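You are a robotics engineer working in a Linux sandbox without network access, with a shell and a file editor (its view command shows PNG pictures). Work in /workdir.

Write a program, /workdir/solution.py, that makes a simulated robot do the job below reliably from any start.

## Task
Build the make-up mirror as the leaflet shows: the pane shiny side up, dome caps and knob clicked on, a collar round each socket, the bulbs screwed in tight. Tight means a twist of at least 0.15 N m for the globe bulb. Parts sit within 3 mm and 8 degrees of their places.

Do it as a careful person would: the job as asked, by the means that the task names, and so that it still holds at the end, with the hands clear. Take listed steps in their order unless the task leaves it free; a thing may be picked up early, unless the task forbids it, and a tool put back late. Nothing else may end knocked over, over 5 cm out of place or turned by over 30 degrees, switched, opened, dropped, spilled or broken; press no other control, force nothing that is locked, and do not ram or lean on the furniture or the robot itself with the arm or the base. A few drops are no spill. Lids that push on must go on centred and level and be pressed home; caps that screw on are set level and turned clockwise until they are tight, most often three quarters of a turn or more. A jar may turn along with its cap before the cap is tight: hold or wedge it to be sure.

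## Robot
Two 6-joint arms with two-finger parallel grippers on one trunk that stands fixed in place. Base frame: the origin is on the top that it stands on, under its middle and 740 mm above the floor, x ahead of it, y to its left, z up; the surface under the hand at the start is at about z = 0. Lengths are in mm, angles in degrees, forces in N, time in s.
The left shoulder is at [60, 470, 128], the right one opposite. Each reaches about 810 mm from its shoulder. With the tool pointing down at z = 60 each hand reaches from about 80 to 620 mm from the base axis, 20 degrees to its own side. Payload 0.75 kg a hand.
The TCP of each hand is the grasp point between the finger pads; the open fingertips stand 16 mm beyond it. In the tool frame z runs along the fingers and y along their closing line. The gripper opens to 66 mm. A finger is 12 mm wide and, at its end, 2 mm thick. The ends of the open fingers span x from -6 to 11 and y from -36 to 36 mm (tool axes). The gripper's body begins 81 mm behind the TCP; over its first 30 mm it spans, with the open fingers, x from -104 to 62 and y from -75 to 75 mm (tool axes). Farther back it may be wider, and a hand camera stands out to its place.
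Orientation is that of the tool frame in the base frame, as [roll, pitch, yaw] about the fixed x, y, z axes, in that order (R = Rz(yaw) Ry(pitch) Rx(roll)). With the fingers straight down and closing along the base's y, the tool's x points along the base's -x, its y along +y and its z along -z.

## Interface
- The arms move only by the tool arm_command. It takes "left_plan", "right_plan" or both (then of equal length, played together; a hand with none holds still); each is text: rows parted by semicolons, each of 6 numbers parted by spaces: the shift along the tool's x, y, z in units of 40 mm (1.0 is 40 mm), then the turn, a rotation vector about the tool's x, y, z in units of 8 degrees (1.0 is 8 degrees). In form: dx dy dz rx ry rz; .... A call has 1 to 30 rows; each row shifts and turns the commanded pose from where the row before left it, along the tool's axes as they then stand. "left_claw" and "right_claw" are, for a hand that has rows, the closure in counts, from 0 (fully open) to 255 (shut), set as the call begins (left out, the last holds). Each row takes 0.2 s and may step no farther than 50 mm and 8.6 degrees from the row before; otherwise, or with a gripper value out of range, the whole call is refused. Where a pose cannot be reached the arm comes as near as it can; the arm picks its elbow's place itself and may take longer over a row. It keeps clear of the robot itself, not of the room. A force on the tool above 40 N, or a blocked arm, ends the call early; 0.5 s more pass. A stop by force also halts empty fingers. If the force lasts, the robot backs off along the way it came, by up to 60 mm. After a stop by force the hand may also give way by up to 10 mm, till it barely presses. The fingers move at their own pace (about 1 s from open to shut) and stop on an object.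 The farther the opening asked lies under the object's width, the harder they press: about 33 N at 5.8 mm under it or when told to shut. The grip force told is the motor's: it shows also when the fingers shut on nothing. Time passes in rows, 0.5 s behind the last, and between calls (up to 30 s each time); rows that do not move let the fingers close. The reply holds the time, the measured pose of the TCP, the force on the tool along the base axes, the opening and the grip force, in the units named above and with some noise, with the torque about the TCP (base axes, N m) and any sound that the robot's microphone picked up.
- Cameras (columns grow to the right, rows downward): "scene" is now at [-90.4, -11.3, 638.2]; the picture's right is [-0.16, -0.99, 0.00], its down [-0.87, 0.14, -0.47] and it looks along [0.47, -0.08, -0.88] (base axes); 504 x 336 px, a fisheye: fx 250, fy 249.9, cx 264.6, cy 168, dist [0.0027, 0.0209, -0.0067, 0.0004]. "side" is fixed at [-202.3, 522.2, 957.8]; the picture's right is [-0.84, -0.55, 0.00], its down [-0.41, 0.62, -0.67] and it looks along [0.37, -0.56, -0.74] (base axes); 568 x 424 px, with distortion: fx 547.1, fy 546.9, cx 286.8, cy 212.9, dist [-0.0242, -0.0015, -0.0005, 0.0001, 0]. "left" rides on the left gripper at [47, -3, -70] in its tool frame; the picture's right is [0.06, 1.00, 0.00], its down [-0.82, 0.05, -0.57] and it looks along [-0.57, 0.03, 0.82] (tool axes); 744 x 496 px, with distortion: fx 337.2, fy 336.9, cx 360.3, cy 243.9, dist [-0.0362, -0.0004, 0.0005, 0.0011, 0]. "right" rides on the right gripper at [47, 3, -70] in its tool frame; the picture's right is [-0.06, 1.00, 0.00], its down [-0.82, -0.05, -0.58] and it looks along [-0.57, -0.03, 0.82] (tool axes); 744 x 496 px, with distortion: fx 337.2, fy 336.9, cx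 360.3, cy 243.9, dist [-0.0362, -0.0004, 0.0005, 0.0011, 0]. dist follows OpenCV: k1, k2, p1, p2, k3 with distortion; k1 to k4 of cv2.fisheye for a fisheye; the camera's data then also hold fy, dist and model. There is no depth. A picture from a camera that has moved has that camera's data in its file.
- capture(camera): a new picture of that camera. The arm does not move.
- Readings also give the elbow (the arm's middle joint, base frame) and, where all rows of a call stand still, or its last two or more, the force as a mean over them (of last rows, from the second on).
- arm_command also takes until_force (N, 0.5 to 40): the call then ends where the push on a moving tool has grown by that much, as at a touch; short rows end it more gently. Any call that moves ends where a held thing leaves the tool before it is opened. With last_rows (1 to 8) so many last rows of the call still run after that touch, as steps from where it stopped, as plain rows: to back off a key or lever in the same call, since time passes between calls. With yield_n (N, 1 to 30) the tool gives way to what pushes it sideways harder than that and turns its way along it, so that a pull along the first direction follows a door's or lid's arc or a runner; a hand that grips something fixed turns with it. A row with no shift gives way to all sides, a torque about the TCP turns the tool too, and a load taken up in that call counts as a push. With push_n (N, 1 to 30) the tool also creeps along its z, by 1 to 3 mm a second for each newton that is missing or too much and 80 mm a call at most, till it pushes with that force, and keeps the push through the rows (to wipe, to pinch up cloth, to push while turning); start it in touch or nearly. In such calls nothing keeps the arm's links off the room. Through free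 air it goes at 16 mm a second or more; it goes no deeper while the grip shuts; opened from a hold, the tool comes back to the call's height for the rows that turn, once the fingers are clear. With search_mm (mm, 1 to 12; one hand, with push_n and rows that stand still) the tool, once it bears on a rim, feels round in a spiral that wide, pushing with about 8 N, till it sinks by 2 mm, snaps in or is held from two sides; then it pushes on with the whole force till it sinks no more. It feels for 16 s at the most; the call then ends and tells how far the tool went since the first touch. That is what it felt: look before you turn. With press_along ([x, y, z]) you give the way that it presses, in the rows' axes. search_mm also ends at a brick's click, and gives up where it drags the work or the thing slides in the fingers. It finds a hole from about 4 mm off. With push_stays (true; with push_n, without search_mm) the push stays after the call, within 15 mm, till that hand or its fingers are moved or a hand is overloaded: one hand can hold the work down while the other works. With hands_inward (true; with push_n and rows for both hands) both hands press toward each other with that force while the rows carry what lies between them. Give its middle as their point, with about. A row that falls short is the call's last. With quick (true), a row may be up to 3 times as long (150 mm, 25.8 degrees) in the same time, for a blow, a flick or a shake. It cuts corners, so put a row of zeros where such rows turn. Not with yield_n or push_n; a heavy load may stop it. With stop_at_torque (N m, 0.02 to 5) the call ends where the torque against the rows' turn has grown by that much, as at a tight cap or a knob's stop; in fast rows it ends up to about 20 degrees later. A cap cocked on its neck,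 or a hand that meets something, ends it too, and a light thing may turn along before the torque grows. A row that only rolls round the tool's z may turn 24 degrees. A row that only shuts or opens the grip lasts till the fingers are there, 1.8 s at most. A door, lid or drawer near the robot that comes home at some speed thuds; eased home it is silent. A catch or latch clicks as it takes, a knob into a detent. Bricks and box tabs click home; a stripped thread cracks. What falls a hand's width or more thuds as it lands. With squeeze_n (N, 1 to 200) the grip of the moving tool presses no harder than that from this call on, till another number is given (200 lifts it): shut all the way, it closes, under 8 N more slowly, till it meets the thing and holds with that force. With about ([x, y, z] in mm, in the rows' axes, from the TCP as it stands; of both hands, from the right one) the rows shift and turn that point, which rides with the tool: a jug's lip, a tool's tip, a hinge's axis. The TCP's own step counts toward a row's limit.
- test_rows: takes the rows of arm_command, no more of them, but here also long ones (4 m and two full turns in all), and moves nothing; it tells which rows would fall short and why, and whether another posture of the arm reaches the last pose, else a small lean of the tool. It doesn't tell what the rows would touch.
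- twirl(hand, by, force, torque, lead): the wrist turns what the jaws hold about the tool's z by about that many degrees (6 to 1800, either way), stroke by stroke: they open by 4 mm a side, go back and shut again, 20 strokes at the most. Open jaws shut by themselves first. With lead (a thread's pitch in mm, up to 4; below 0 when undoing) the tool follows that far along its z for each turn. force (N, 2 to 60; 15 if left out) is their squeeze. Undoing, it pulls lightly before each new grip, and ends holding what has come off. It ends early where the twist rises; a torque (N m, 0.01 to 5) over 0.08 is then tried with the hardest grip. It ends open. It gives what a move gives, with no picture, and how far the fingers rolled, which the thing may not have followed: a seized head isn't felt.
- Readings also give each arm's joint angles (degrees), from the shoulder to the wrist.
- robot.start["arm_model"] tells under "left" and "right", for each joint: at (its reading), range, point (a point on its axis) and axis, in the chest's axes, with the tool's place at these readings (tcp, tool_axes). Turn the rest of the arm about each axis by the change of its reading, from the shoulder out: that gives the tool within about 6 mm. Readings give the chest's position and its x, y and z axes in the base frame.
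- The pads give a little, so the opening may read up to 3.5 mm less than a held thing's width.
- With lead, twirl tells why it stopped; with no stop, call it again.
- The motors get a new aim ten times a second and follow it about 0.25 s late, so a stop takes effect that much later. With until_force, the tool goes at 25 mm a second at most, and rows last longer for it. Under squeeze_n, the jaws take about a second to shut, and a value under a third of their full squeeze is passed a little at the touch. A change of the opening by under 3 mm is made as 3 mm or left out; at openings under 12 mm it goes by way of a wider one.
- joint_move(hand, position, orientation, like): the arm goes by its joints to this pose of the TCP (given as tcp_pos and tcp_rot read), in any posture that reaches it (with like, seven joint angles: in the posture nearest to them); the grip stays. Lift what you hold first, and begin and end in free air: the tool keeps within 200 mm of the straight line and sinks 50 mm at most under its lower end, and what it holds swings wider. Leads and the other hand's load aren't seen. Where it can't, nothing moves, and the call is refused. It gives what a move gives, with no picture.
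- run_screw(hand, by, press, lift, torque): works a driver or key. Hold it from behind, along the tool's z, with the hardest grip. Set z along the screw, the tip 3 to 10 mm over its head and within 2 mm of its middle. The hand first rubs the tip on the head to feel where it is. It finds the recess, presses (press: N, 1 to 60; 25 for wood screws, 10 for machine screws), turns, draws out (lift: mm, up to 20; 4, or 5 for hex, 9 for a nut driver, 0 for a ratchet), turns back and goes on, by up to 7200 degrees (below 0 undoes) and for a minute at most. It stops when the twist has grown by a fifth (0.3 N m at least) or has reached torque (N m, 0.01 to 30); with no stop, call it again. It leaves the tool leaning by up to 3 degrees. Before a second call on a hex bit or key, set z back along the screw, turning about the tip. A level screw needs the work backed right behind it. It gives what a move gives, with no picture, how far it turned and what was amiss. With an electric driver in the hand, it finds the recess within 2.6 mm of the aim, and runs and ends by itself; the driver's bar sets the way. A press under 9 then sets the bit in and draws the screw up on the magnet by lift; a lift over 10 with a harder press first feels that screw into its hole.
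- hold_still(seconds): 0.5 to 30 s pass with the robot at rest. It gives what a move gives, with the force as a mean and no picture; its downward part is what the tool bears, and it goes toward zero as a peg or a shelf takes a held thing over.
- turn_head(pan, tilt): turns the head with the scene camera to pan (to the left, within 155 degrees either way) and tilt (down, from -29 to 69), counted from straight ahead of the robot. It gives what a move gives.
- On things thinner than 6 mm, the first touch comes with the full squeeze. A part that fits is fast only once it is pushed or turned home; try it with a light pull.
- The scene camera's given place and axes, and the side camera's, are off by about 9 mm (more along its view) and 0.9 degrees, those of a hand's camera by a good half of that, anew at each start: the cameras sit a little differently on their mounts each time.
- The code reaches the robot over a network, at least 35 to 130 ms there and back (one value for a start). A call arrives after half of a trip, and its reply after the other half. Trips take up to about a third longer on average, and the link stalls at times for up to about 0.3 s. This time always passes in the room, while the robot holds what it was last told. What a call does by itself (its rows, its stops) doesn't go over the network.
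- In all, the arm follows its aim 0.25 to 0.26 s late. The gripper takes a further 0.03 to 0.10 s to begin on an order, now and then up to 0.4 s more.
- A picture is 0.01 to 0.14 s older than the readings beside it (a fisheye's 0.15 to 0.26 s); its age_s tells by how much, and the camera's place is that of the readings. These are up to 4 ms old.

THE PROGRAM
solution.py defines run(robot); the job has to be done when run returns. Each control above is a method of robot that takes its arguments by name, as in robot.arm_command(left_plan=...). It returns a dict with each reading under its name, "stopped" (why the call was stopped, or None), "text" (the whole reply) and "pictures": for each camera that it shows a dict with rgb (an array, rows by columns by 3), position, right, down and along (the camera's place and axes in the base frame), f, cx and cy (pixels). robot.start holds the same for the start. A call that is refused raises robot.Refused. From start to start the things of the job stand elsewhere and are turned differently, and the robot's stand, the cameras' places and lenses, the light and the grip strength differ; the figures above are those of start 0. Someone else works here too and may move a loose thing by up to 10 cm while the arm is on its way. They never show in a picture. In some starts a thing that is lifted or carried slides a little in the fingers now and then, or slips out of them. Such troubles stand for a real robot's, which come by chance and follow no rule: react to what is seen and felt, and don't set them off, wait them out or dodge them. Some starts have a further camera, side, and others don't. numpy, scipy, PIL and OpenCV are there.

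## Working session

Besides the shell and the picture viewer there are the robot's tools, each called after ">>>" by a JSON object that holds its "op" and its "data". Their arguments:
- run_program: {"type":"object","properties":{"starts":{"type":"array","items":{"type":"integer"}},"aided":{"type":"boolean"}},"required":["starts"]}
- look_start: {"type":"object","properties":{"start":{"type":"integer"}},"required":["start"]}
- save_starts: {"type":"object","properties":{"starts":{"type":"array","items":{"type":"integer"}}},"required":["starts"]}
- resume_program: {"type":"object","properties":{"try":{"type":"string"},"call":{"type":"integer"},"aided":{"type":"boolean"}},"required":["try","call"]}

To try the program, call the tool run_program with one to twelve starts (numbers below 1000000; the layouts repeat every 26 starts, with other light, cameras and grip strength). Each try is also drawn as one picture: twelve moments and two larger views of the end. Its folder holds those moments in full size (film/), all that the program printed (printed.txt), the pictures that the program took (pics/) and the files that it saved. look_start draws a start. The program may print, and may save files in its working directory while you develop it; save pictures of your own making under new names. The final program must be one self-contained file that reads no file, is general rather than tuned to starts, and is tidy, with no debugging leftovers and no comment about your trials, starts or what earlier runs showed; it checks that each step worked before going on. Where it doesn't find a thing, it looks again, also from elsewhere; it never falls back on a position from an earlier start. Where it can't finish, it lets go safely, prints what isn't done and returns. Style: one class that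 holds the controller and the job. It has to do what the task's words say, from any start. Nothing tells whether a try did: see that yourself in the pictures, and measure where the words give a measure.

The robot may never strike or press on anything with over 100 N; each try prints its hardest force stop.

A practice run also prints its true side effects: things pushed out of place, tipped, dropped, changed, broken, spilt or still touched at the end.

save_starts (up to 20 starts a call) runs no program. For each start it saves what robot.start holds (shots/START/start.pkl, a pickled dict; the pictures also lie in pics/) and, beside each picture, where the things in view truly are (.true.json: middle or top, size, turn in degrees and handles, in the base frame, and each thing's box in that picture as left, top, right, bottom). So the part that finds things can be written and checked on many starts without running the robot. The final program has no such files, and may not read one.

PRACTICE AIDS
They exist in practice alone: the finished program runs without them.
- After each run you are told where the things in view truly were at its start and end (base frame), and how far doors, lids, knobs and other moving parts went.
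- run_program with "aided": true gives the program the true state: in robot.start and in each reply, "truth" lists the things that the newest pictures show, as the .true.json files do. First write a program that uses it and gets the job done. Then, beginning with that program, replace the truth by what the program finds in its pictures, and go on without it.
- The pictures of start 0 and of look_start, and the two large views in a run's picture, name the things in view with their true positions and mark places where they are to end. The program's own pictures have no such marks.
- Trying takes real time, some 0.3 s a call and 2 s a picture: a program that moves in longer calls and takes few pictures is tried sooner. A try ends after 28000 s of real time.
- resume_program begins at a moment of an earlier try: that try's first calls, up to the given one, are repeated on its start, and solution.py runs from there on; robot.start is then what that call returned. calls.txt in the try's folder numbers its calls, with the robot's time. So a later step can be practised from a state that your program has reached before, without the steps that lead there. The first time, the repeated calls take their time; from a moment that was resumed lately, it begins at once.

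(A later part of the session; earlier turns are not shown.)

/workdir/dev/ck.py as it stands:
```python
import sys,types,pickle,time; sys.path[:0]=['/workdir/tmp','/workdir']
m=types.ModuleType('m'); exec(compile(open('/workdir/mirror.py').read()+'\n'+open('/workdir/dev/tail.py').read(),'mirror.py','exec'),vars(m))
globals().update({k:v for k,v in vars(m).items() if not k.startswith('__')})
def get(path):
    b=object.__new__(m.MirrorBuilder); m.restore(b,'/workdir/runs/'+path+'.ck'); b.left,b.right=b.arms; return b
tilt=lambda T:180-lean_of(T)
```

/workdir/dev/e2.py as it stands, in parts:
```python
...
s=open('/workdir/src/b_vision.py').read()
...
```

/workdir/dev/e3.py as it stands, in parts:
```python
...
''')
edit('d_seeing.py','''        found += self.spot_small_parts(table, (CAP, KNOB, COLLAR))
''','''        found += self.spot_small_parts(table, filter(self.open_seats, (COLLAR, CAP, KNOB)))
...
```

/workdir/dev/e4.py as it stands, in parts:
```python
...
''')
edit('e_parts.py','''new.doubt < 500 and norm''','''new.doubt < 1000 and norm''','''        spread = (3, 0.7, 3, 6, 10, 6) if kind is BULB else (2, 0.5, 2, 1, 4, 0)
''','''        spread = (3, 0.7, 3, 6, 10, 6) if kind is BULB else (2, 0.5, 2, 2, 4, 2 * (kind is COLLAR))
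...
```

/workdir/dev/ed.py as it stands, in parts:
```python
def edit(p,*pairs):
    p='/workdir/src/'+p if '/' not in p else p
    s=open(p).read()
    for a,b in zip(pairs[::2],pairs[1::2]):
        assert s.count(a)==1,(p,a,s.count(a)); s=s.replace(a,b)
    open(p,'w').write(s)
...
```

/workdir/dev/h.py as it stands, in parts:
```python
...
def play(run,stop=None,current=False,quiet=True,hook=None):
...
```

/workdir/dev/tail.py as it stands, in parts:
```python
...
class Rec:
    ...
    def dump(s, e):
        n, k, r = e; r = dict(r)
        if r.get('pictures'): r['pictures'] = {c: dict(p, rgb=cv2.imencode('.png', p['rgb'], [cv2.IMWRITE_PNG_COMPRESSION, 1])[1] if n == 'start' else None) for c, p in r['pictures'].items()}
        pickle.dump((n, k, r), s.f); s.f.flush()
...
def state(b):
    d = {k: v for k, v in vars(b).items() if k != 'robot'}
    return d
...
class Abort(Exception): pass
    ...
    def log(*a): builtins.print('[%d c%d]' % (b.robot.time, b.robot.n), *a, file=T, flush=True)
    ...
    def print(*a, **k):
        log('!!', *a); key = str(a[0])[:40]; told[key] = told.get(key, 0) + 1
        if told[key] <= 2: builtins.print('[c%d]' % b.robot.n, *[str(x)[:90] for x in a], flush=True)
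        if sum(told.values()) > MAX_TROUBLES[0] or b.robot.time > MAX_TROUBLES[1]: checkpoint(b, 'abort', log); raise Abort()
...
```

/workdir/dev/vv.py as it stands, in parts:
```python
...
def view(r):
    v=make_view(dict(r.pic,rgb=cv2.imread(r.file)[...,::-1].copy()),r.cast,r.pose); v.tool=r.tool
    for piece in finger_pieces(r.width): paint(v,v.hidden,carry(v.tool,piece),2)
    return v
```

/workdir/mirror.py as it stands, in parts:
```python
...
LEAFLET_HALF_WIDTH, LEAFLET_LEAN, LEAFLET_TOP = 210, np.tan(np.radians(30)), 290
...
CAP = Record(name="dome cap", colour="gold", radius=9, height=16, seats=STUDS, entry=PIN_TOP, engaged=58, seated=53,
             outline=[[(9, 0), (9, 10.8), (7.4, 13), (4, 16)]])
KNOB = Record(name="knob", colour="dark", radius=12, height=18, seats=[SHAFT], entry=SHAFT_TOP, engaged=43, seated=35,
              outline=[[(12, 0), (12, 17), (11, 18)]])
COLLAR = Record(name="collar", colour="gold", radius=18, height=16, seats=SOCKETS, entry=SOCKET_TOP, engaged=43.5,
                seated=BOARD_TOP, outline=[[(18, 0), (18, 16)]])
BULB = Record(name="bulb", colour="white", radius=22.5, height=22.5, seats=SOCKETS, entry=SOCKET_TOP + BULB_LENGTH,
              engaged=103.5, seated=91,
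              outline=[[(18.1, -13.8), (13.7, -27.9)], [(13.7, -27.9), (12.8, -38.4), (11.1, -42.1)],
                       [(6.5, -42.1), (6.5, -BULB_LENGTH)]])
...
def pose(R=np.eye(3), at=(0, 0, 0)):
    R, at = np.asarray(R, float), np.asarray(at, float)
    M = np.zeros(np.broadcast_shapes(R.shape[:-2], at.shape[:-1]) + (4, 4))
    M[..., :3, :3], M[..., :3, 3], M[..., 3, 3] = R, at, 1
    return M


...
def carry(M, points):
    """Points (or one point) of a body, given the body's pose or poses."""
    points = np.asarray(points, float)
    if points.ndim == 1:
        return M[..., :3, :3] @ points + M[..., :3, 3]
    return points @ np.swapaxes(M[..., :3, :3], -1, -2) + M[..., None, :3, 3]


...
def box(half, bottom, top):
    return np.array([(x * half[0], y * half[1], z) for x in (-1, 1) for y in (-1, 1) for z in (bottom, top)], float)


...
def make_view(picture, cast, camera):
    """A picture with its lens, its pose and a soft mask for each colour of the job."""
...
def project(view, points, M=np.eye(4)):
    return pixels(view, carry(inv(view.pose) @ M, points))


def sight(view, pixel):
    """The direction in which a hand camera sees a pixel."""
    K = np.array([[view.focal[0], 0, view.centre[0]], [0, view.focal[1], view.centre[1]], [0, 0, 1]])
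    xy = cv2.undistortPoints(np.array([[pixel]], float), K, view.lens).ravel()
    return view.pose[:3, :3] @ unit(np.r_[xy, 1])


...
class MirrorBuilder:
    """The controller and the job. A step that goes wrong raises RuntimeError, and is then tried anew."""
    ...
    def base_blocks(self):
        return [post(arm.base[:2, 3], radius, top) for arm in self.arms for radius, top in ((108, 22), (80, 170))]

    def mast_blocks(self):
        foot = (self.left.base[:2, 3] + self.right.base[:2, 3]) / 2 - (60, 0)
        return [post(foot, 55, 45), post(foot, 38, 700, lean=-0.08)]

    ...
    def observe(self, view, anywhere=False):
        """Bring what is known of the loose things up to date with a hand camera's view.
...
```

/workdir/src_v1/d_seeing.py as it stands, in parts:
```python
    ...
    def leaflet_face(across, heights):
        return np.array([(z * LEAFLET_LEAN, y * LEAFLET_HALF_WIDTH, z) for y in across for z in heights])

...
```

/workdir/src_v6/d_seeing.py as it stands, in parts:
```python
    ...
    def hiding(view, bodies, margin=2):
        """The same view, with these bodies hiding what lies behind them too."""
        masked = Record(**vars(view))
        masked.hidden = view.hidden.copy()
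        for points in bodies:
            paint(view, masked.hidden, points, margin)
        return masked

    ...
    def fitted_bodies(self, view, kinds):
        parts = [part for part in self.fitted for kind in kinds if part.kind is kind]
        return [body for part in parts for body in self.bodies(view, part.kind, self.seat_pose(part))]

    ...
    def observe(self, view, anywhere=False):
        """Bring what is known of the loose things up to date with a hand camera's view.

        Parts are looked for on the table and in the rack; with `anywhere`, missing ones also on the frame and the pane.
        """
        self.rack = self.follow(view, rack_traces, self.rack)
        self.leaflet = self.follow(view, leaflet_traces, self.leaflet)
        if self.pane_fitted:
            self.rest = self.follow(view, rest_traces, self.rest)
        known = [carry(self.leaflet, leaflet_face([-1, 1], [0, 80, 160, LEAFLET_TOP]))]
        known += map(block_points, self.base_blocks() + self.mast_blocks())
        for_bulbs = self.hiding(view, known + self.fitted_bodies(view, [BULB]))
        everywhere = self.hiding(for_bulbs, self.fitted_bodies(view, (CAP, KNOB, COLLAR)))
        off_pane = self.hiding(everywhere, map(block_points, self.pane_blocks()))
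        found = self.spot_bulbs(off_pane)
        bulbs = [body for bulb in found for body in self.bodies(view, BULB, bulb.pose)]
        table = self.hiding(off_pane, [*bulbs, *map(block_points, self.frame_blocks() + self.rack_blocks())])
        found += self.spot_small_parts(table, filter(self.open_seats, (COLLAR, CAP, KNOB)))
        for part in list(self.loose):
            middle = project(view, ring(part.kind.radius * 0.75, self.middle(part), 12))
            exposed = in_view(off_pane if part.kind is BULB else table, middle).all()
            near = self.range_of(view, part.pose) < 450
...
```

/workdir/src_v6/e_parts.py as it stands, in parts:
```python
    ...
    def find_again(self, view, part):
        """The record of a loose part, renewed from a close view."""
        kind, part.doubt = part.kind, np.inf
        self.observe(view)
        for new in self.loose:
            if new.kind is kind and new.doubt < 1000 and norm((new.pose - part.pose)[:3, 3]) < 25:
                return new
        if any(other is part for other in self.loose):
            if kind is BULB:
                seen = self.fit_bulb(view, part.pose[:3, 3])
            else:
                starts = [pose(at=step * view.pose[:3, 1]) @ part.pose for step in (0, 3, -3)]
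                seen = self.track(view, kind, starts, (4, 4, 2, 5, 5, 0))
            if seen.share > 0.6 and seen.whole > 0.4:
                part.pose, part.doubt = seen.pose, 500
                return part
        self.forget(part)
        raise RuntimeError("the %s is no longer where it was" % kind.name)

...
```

View /workdir/tmp/a.png

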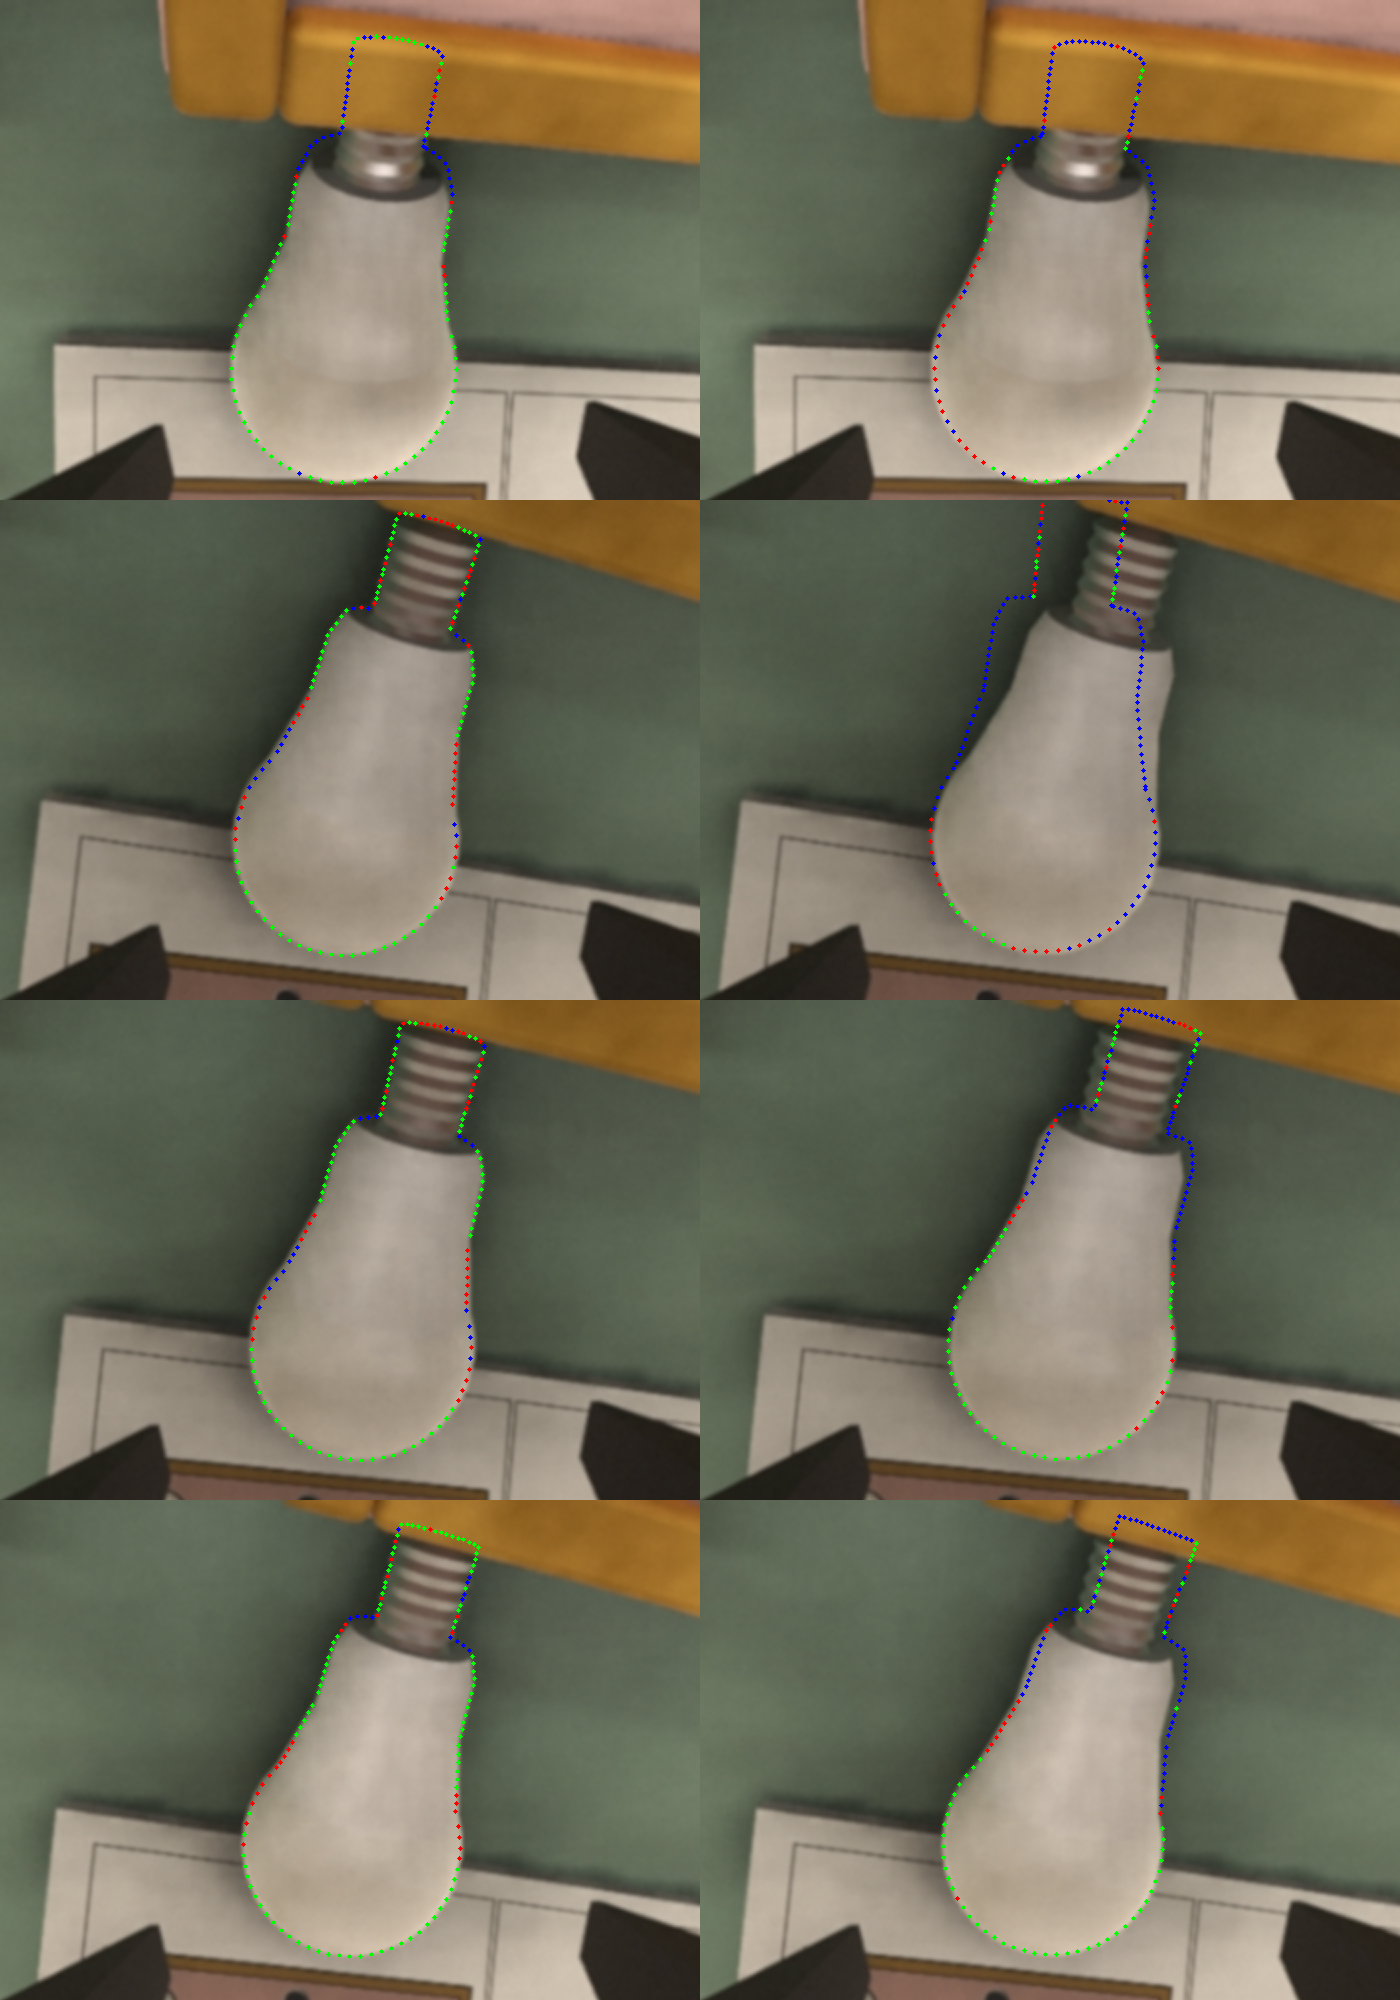

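```bash
cd /workdir/dev; cat > d67.py <<'EOF'
from h import *
from functools import partial
np.set_printoptions(precision=2,suppress=True,linewidth=200)
def P(*a): print(*a,file=sys.__stdout__)
run=sys.argv[1]; Pt=np.array([[529.,-54,22.5]]); out=[]
def hook(m,box):
    f=m.MirrorBuilder.observe
    def g(s,view,anywhere=False):
        at=m.project(view,Pt)[0]
        if anywhere and m.carry(inv(view.pose),Pt)[0,2]>30 and 0<at[0]<744 and 0<at[1]<496 and not view.hidden[int(at[1]),int(at[0])]:
            class Pk(pickle.Pickler):
                def persistent_id(s,o):
                    for i,k in enumerate(m.KINDS):
                        if o is k: return i
            Pk(open(f'/workdir/runs/{run}/v{view.n}.ck','wb')).dump(dict(m.state(s),file=view.file,vpose=view.pose,vhidden=view.hidden,pic={k:v for k,v in box.R.L[view.n][2]['pictures'][view.arm.name].items() if k!='rgb'},cast=s.casts[view.arm.name]))
            out.append(view.n)
        return f(s,view,anywhere)
    m.MirrorBuilder.observe=g
play(run,stop=868,hook=hook); print(out)
EOF
OMP_NUM_THREADS=1 python d67.py 040_start157; cat > d68.py <<'EOF'
from ck import *
import glob
np.set_printoptions(precision=2,suppress=True,linewidth=200)
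Pt=np.array([[529.,-54,22.5]]); tiles=[]
for n in sorted(int(f.split('/v')[-1][:-3]) for f in glob.glob('/workdir/runs/040_start157/v*.ck')):
    b=get('040_start157/v%d'%n)
    v=make_view(dict(b.pic,rgb=cv2.imread(b.file)[...,::-1]),b.cast,b.vpose); v.hidden=b.vhidden
    b.loose=[p for p in b.loose if norm(p.pose[:3,3]-Pt[0])>30]
    hid=[]; sb=b.spot_bulbs; log=[]
    b.spot_bulbs=lambda view,*a:(hid.append(view.hidden),sb(view,*a))[1]
    fb=b.fit_bulb
    def fb2(view,mid):
        r=fb(view,mid)
        if norm(mid-Pt[0])<40: log.append((r.count,round(r.share,2),round(r.whole,2)))
        return r
    b.fit_bulb=fb2
    b.observe(v,True); ok=any(norm(p.pose[:3,3]-Pt[0])<15 for p in b.loose)
    at=project(v,Pt)[0]; print(n,ok,round(norm(Pt[0]-v.pose[:3,3])),sight(v,at),log[:3])
    im=np.clip(v.image[...,::-1],0,255).astype(np.uint8); im[hid[0]>0,2]=200; im[hid[0]>0,0]//=2
    t=cv2.resize(cv2.getRectSubPix(im,(140,140),tuple(map(float,at))),None,fx=2,fy=2); cv2.putText(t,'%d %s'%(n,ok),(2,15),0,.5,(0,255,255),1); tiles.append(t)
while len(tiles)%6: tiles.append(tiles[0]*0)
cv2.imwrite('/workdir/tmp/a.png',np.vstack([np.hstack(tiles[i:i+6]) for i in range(0,len(tiles),6)]))
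EOF
OMP_NUM_THREADS=1 python d68.py
```

```text
[368, 374, 712, 715, 720, 728, 730, 736, 742, 764, 771, 777, 779, 781, 786, 792, 798, 813, 825, 827, 829, 831, 844, 847, 852, 860, 862, 867]
368 False 325 [ 0.58  0.12 -0.8 ] []
374 False 392 [ 0.47 -0.09 -0.88] []
712 False 473 [ 0.42 -0.55 -0.72] []
715 False 388 [ 0.48 -0.09 -0.87] []
720 False 593 [ 0.15 -0.84 -0.52] []
728 False 487 [ 0.77 -0.02 -0.63] []
730 True 382 [ 0.15 -0.71 -0.69] [(np.int64(47), np.float64(0.89), np.float64(0.68))]
736 False 321 [ 0.56  0.13 -0.82] []
742 False 394 [ 0.48 -0.09 -0.87] []
764 False 335 [ 0.53 -0.32 -0.79] []
771 False 507 [ 0.17  0.78 -0.61] []
777 False 581 [ 0.81  0.24 -0.53] []
779 False 496 [ 0.76 -0.2  -0.62] []
781 True 315 [ 0.19  0.53 -0.83] [(np.int64(72), np.float64(1.0), np.float64(0.8))]
786 False 325 [ 0.56  0.13 -0.82] []
792 False 390 [ 0.47 -0.08 -0.88] []
798 False 393 [ 0.48 -0.09 -0.87] []
813 False 359 [ 0.44 -0.53 -0.73] []
825 False 470 [ 0.64  0.41 -0.65] []
827 False 580 [ 0.81  0.24 -0.53] []
829 False 500 [ 0.76 -0.2  -0.62] []
831 False 316 [ 0.49  0.27 -0.83] []
844 False 471 [ 0.42 -0.56 -0.71] []
847 False 391 [ 0.47 -0.08 -0.88] []
852 False 592 [ 0.14 -0.84 -0.52] []
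860 False 487 [ 0.78 -0.02 -0.63] []
862 False 384 [ 0.16 -0.71 -0.69] []
867 True 430 [-0.23  0.65 -0.72] [(np.int64(69), np.float64(0.95), np.float64(0.81))]
```

View /workdir/tmp/a.png

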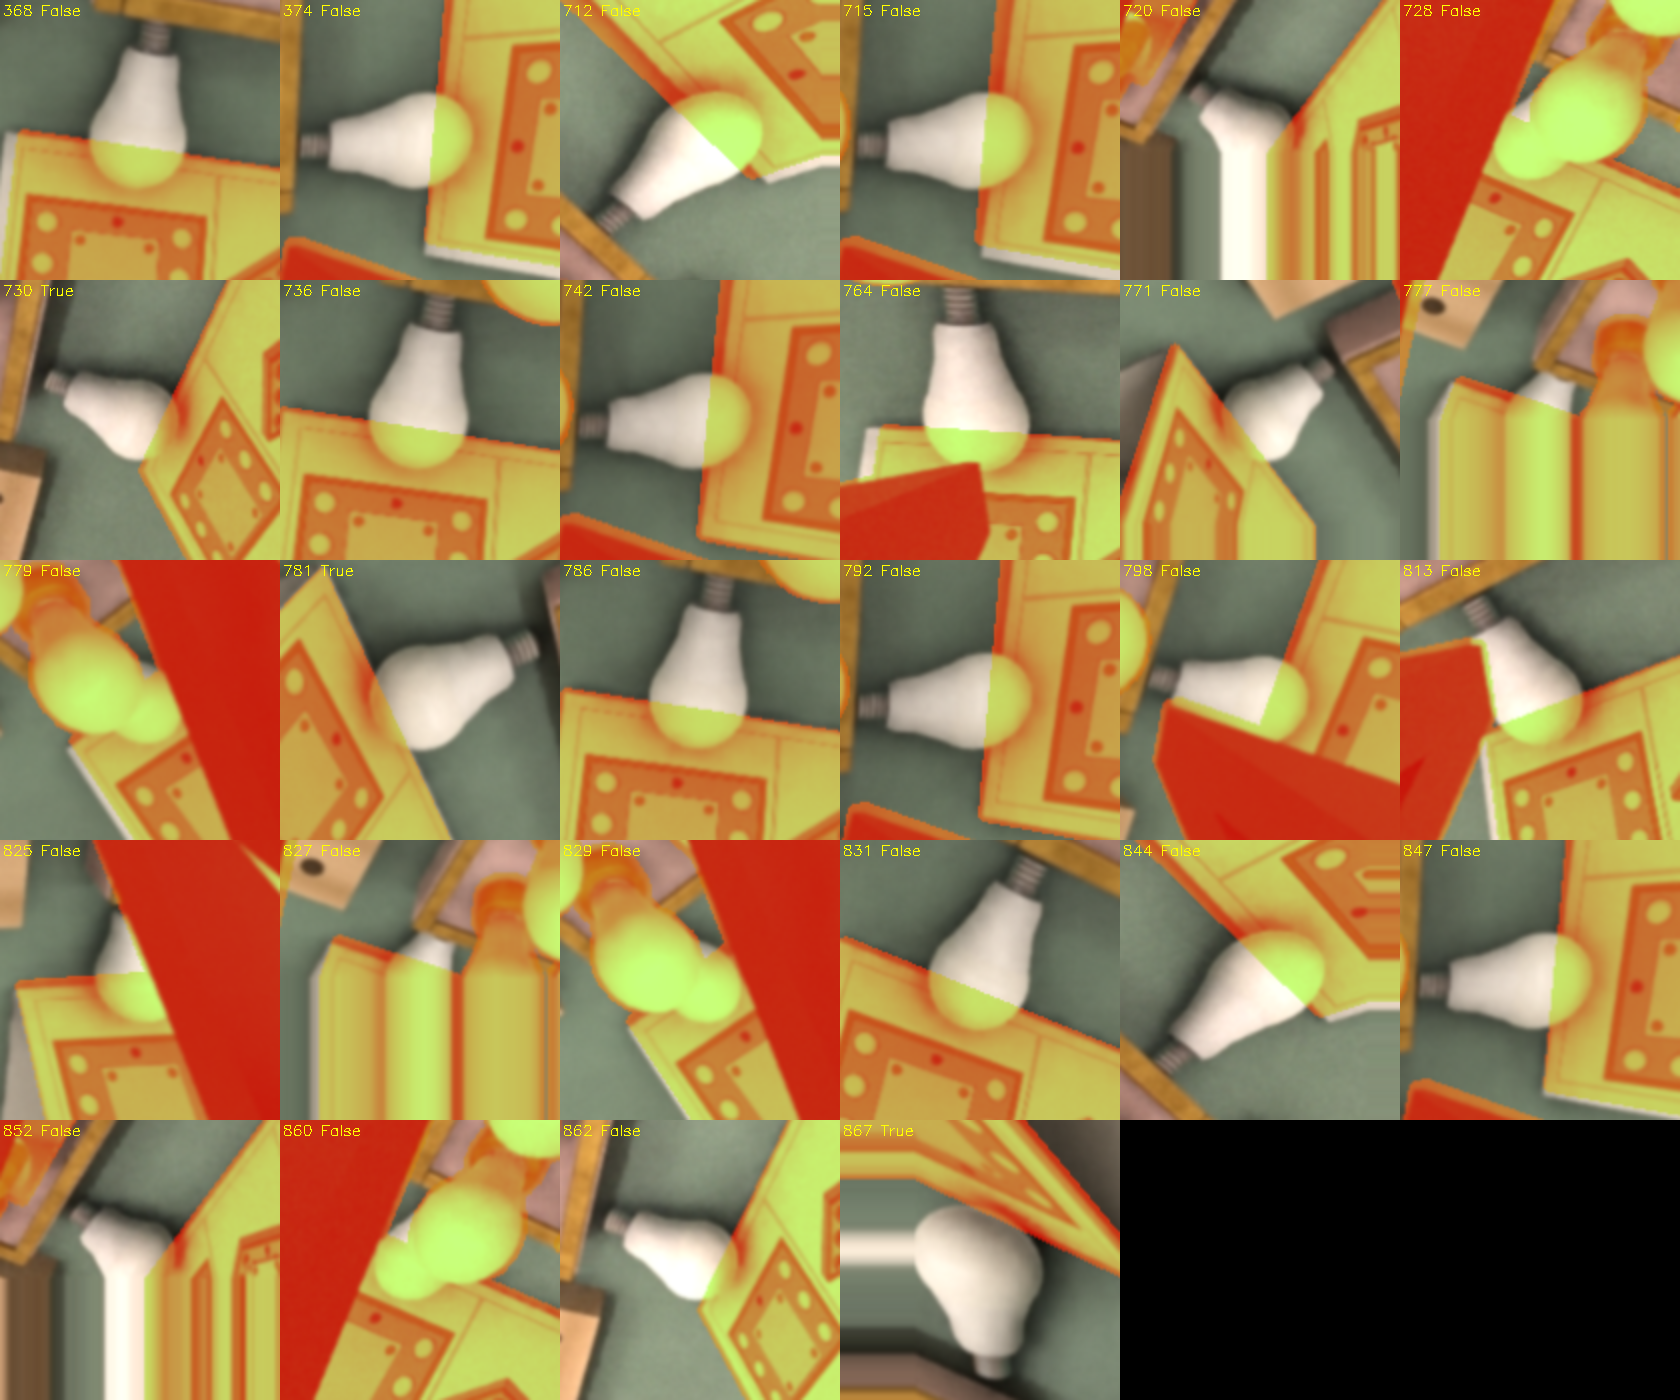

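```bash
cd /workdir/dev; cat > e5.py <<'EOF'
from ed import edit
edit('d_seeing.py','''        known = [carry(self.leaflet, leaflet_face([-1, 1], [0, 80, 160, LEAFLET_TOP]))]
        known += map(block_points, self.base_blocks() + self.mast_blocks())
        for_bulbs = self.hiding(view, known + self.fitted_bodies(view, [BULB]))
        everywhere = self.hiding(for_bulbs, self.fitted_bodies(view, (CAP, KNOB, COLLAR)))
''','''        low, high = (carry(self.leaflet, leaflet_face([-1, 1], z)) for z in ([0, 70], [70, 160, LEAFLET_TOP]))
        robot = map(block_points, self.base_blocks() + self.mast_blocks())
        for_bulbs = self.hiding(view, [high, *robot, *self.fitted_bodies(view, [BULB])])
        everywhere = self.hiding(for_bulbs, [low, *self.fitted_bodies(view, (CAP, KNOB, COLLAR))])
''')
edit('e_parts.py','''            if seen.share > 0.6 and seen.whole > 0.4:
                part.pose''','''            if seen.share > (0.48 if kind is BULB else 0.6) and seen.whole > 0.4:
                part.pose''')
EOF
python e5.py; cd ..; python build.py full; cd dev; time OMP_NUM_THREADS=1 python d68.py
```

```text
368 False 325 [ 0.58  0.12 -0.8 ] []
374 False 392 [ 0.47 -0.09 -0.88] [(np.float64(41.4), np.float64(0.48), np.float64(0.48)), (np.int64(40), np.float64(0.51), np.float64(0.51))]
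712 False 473 [ 0.42 -0.55 -0.72] [(np.float64(36.9), np.float64(0.45), np.float64(0.45))]
715 False 388 [ 0.48 -0.09 -0.87] []
720 False 593 [ 0.15 -0.84 -0.52] []
728 False 487 [ 0.77 -0.02 -0.63] []
730 True 382 [ 0.15 -0.71 -0.69] [(np.int64(47), np.float64(0.89), np.float64(0.68))]
736 True 321 [ 0.56  0.13 -0.82] [(np.int64(77), np.float64(0.83), np.float64(0.83))]
742 False 394 [ 0.48 -0.09 -0.87] [(np.float64(39.6), np.float64(0.46), np.float64(0.46)), (np.float64(40.5), np.float64(0.47), np.float64(0.47)), (np.float64(41.4), np.float64(0.48), np.float64(0.48))]
764 False 335 [ 0.53 -0.32 -0.79] []
771 False 507 [ 0.17  0.78 -0.61] [(np.int64(34), np.float64(0.49), np.float64(0.49))]
777 False 581 [ 0.81  0.24 -0.53] []
779 False 496 [ 0.76 -0.2  -0.62] []
781 True 315 [ 0.19  0.53 -0.83] [(np.int64(72), np.float64(1.0), np.float64(0.8))]
786 True 325 [ 0.56  0.13 -0.82] [(np.int64(76), np.float64(0.84), np.float64(0.84))]
792 False 390 [ 0.47 -0.08 -0.88] [(np.int64(36), np.float64(0.44), np.float64(0.44)), (np.int64(36), np.float64(0.43), np.float64(0.43))]
798 False 393 [ 0.48 -0.09 -0.87] [(np.int64(22), np.float64(0.42), np.float64(0.3))]
813 False 359 [ 0.44 -0.53 -0.73] [(np.int64(34), np.float64(0.49), np.float64(0.44))]
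825 False 470 [ 0.64  0.41 -0.65] []
827 False 580 [ 0.81  0.24 -0.53] []
829 False 500 [ 0.76 -0.2  -0.62] []
831 True 316 [ 0.49  0.27 -0.83] [(np.int64(88), np.float64(0.92), np.float64(0.92))]
844 False 471 [ 0.42 -0.56 -0.71] [(np.int64(42), np.float64(0.49), np.float64(0.49))]
847 False 391 [ 0.47 -0.08 -0.88] [(np.int64(38), np.float64(0.48), np.float64(0.48))]
852 False 592 [ 0.14 -0.84 -0.52] []
860 False 487 [ 0.78 -0.02 -0.63] []
862 False 384 [ 0.16 -0.71 -0.69] []
867 True 430 [-0.23  0.65 -0.72] [(np.int64(69), np.float64(0.95), np.float64(0.81))]
real	0m5.525s
user	0m5.491s
sys	0m0.032s
```

```bash
cd /workdir; ls; wc -l src/*.py; cat build.py
```

```text
build.py
dev
exp
mirror.py
pics
runs
shots
solution.py
src
src_v1
src_v2
src_v3
src_v4
src_v5
src_v6
start0
tmp
   368 src/a_geometry.py
   351 src/b_vision.py
   311 src/c_motion.py
   411 src/d_seeing.py
   520 src/e_parts.py
   113 src/f_bulbs.py
   203 src/g_pane.py
   130 src/z_job.py
  2407 total
import sys,glob
s=''.join(open(f).read() for f in sorted(glob.glob('/workdir/src/*.py')))
open('/workdir/mirror.py','w').write(s)
if sys.argv[1]!='final':
    s+='\n\n'+open('/workdir/dev/tail.py').read()+'\n'+open('/workdir/exp/%s.py'%sys.argv[1]).read()
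open('/workdir/solution.py','w').write(s)
```

```bash
cd /workdir; python build.py full; awk 'length>120' mirror.py | head; cat src/z_job.py src/f_bulbs.py
```

```text
    # ---- The job ----

    def prepare(self):
        """Find the large things, calibrate both arms and look the table over."""
        for arm in self.arms:
            self.park(arm)
        if not self.left.calibrated:
            self.find_large_things()
        for arm in self.arms:
            if not arm.calibrated:
                self.calibrate(arm)
                if self.rack is not None and arm is self.nearest_arm(self.rack[:3, 3]):
                    self.glance(arm, self.rack[:3, 3], 330)
                self.survey(arm)
                self.park(arm)

    def search(self, places, everywhere):
        """Look for missing parts at these places, and then over the whole table, each time from other sides."""
        turn = (90, -90, 0)[self.searches % 3]
        for place in places:
            arm = self.nearest_arm(place)
            if self.missing():
                self.glance(arm, place, 330, True, turn if everywhere else None)
        for arm in self.arms if everywhere else []:
            self.survey(arm, True, turn)
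        self.searches += everywhere

    def frame_places(self):
        return [self.on_frame((x, 0), BOARD_TOP) for x in (-110, 110)]

    def unfinished(self, kind):
        return len(kind.seats) - sum(part.kind is kind and part.done for part in self.fitted)

    def fit_next(self, kind):
        """Take one step toward fitting all parts of a kind."""
        arm, lay = self.holder(), None
        if arm is None:
            for part in self.fitted:
                if not part.done:
                    return self.finish(part)
            if not self.lying_about(kind) and self.searches < 6:
                self.search(self.frame_places(), True)
            self.look_closer([part for part in self.lying_about(kind)
                              if kind is not BULB and lean_of(part.pose) > 30 and part.doubt > 280])
            plan = self.plan(kind)
            if plan is None:
                self.look_closer(self.lying_about(kind))
                plan = self.plan(kind)
            if plan is None:
                return self.drag_out(self.lying_about(kind))
            arm, lay = plan.grasp.arm, plan.lay
            if not self.pick(plan.grasp):
                return
        arm.held.tries += 1
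        place = None if lay or arm.held.tries > 4 else self.insertion(arm, arm.held, arm.held.grip)
        if place:
            self.insert(arm, place)
        else:
            self.lay_down(arm, lay or self.place_to_lay(arm))

    def finish(self, part):
        if part.kind is BULB:
            return self.screw_in(part)
        point = self.seat_pose(part)[:3, 3]
        arm = self.nearest_arm(point)
        self.park(self.other(arm))
        self.inspect(arm, self.look_at(arm, point, 190, (60, 50, 70, 40)), part)

    def place_to_lay(self, arm):
        held = arm.held
        for lean in self.resting_leans(held.kind, held.grip):
            lay = self.laying_held(arm, self.resting_places(arm, held, lean))
            if lay:
                return lay
        raise RuntimeError("no place is found to lay the %s down" % held.kind.name)

    def put_away(self):
        arm = self.holder()
        if arm.held.kind is None:
            self.return_pane(arm)
        else:
            self.lay_down(arm, self.place_to_lay(arm))

    def recover(self):
        """After a trouble: see what is still held, get clear, find a frame that has moved, look for what is lost."""
        arm = self.busy
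        places = [self.tool(arm)[:3, 3]]
        if arm.held and not self.holds(arm):
            places.append(arm.held.origin[:3, 3])
            arm.held = None
        if places[0][2] < 200:
            self.rise(arm, 40)
        if self.frame_in_doubt:
            self.find_frame_again(self.other(self.holder()) if self.holder() else self.nearest_arm(self.frame[:3, 3]))
        if self.holder() is None and self.right.calibrated:
            self.search([place * (1, 1, 0) for place in places] + self.frame_places(), False)

    def attempt(self, step):
        """Run a step. If it goes wrong, say so and keep later plans away from where the hand was."""
        try:
            step()
            return True
        except (RuntimeError, self.robot.Refused) as trouble:
            print(trouble)
            self.shunned.append(self.tool(self.busy))
            return False

    def persist(self, step, done, tries):
        """Repeat a step until it is done; false if that takes too many tries."""
        for _ in range(tries):
            if not done() and not self.attempt(step):
                self.attempt(self.recover)
        return done()

    def build(self):
        going = self.persist(self.prepare, lambda: self.right.calibrated, 4)
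        going = going and self.persist(self.fit_pane, lambda: self.pane_fitted, 14)
        for kind in KINDS:
            tries = 5 * len(kind.seats) + 12
            going = going and self.persist(partial(self.fit_next, kind), lambda: not self.unfinished(kind), tries)
        self.persist(self.put_away, lambda: self.holder() is None, 3)
        for arm in self.arms:
            self.attempt(lambda: self.park(arm))
        left = ["the pane"] * (not self.pane_fitted) + ["%d %s" % (self.unfinished(kind), kind.name) for kind in KINDS
                                                        if self.unfinished(kind)]
        print("Not fitted: " + ", ".join(left) if left else "The mirror is built.")


def run(robot):
    MirrorBuilder(robot).build()
    # ---- Screwing the bulbs in ----

    def upright(self, arm, point):
        """Joint angles with the fingers round a globe at this point, leaning as little as the reach allows."""
        tools, leans = tool_poses(point, GLOBE_GRIP, range(0, 360, 15), np.arange(-20, 21))
        q = self.joints(arm, tools)
        leeway = self.leeway(arm, q)[:, :5].min(1)
        q[~(leeway > 1)] = np.nan
        return q[np.where(leeway > 1, abs(leans) - leeway / 100, np.inf).argmin()]

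    def screwing_stance(self, part):
        """The arm that can turn a bulb best, and the least and most roll of its wrist for a stroke.

        A leaning hand makes short strokes, over which the slope of its closing line hardly changes.
        """
        rolls, stances = np.arange(-160, 161, 10), []
        for arm in self.arms:
            q = np.c_[np.tile(self.upright(arm, self.seat_pose(part)[:3, 3])[:5], (len(rolls), 1)), rolls]
            free, tools = np.isfinite(self.crowding(arm, q, self.obstacles(skip=part), 58)), self.tool(arm, q)
            slope = np.degrees(tools[:, 2, 1])
            strain = 180 - lean_of(tools[0]) + max(55 - q[0, 2], 0) / 9 + self.effort(arm.q, q).min() / 4
            for i, j in itertools.combinations(range(len(rolls)), 2):
                if j - i > 4 and free[i:j + 1].all() and np.ptp(slope[i:j + 1]) < 4.5:
                    cost = strain + 100 / (j - i)
                    stances.append(Record(cost=cost, arm=arm, least=rolls[i], most=rolls[j]))
        if not stances:
            raise RuntimeError("no hand has room to turn the bulb")
        return cheapest(stances)

    def measure_globe(self, arm, part):
        """Where the globe of a bulb in a socket is; its height is recorded."""
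        view = self.look(arm)
        frame = self.measure_frame(view)
        start = frame @ shift(*SOCKETS[part.seat], part.height)
        seen = best_fit([fit(view, body_traces, lifted(start, up), (2, 2, 4, 0, 0, 0), (10, 6, 3, 2, 2))
                         for up in (0, -4, -8, 4)])
        if seen.share < 0.5:
            seen = best_fit([bulb for bulb in self.spot_bulbs(view, True) if norm((bulb.pose - start)[:3, 3]) < 35])
        if seen.share < 0.5:
            self.look_for_bulb(arm, part)
            raise RuntimeError("the bulb is not seen to stand in its socket")
        if norm((seen.pose - start)[:2, 3]) > 5:
            self.unfit(part)
            self.loose.append(Record(kind=BULB, pose=self.in_socket(seen.pose[:3, 3]), doubt=500))
            raise RuntimeError("the bulb leans in its socket")
        part.height = carry(inv(frame), seen.pose[:3, 3])[2]
        return seen.pose[:3, 3]

    def look_for_bulb(self, arm, part):
        """See from farther off whether a bulb stands in its socket or has fallen; in doubt it counts as standing."""
        globe = self.seat_pose(part)[:3, 3]
        self.rise(arm, 40)
        view = self.look_at(arm, globe, 300)
        self.unfit(part)
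        self.observe(view, True)
        if self.lacks(BULB) and sample(view.masks["white"], project(view, ring(12, globe))[None]).mean() > 0.5:
            self.fitted.append(part)

    def roll(self, arm, to, step, lead=0, **options):
        turn = to - arm.q[5]
        count = int(abs(turn) / step) + 1
        row = (0, 0, lead * turn / 360 / 40 / count, 0, 0, turn / 8 / count)
        return self.command(arm, [row] * count, **options)

    def tighten(self, arm):
        """Turn on in small steps; true once the bulb resists with the twist that makes it tight."""
        for _ in range(15):
            if arm.q[5] > arm.range[1, 5] - 3:
                break
            reply = self.command(arm, np.array([(0, 0, 0, 0, 0, 1.5 / 8)] + [np.zeros(6)] * 2))
            if -self.tool(arm)[:3, 2] @ reply[arm.name + "_ft_torque"] > TIGHT:
                return True
        return False

    def grip_globe(self, arm, squeeze):
        self.set_fingers(arm, 0, squeeze_n=squeeze)
        self.set_fingers(arm, 0)
        return self.holds(arm, 2 * BULB.radius)

    def screw_in(self, part):
        """Take a bulb that stands in its socket from above, and turn it stroke by stroke until it is tight.

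        One that has jammed before it was home is turned back first.
        """
        stance = self.screwing_stance(part)
        arm, first = stance.arm, stance.most if part.tries else stance.least

        def around(globe):
            return np.r_[self.upright(arm, globe)[:5], first]

        self.park(self.other(arm))
        self.travel(arm, around(self.seat_pose(part)[:3, 3] + (0, 0, HOVER)), OPEN_WIDTH)
        self.settle(arm, self.tool(arm, around(self.measure_globe(arm, part) + (0, 0, 12))), GLOBE_GRIP, 2.5, 4)
        self.settle(arm, self.tool(arm, around(self.measure_globe(arm, part))), GLOBE_GRIP, 0.6, 1.5, BEARING_DOWN)
        if part.tries and self.grip_globe(arm, 25):
            self.roll(arm, stance.least, 12, THREAD_PITCH)
        tight, squeeze = False, 12
        for _ in range(int(1500 / (stance.most - stance.least)) + 2):
            if not self.grip_globe(arm, squeeze):
                break
            if self.roll(arm, stance.most, 12, THREAD_PITCH, stop_at_torque=0.15)["stopped"]:
                tight, squeeze = self.tighten(arm), squeeze + 8
            self.set_fingers(arm, 56)
            if tight:
                break
            self.roll(arm, stance.least, 23)
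        self.rise(arm, 30, OPEN_WIDTH)
        self.measure_globe(arm, part)
        self.rise(arm, 25)
        part.done, part.tries = tight and part.height < BULB.seated + 2.5, part.tries + tight
        if not part.done:
            raise RuntimeError("the bulb is not yet screwed home")
```

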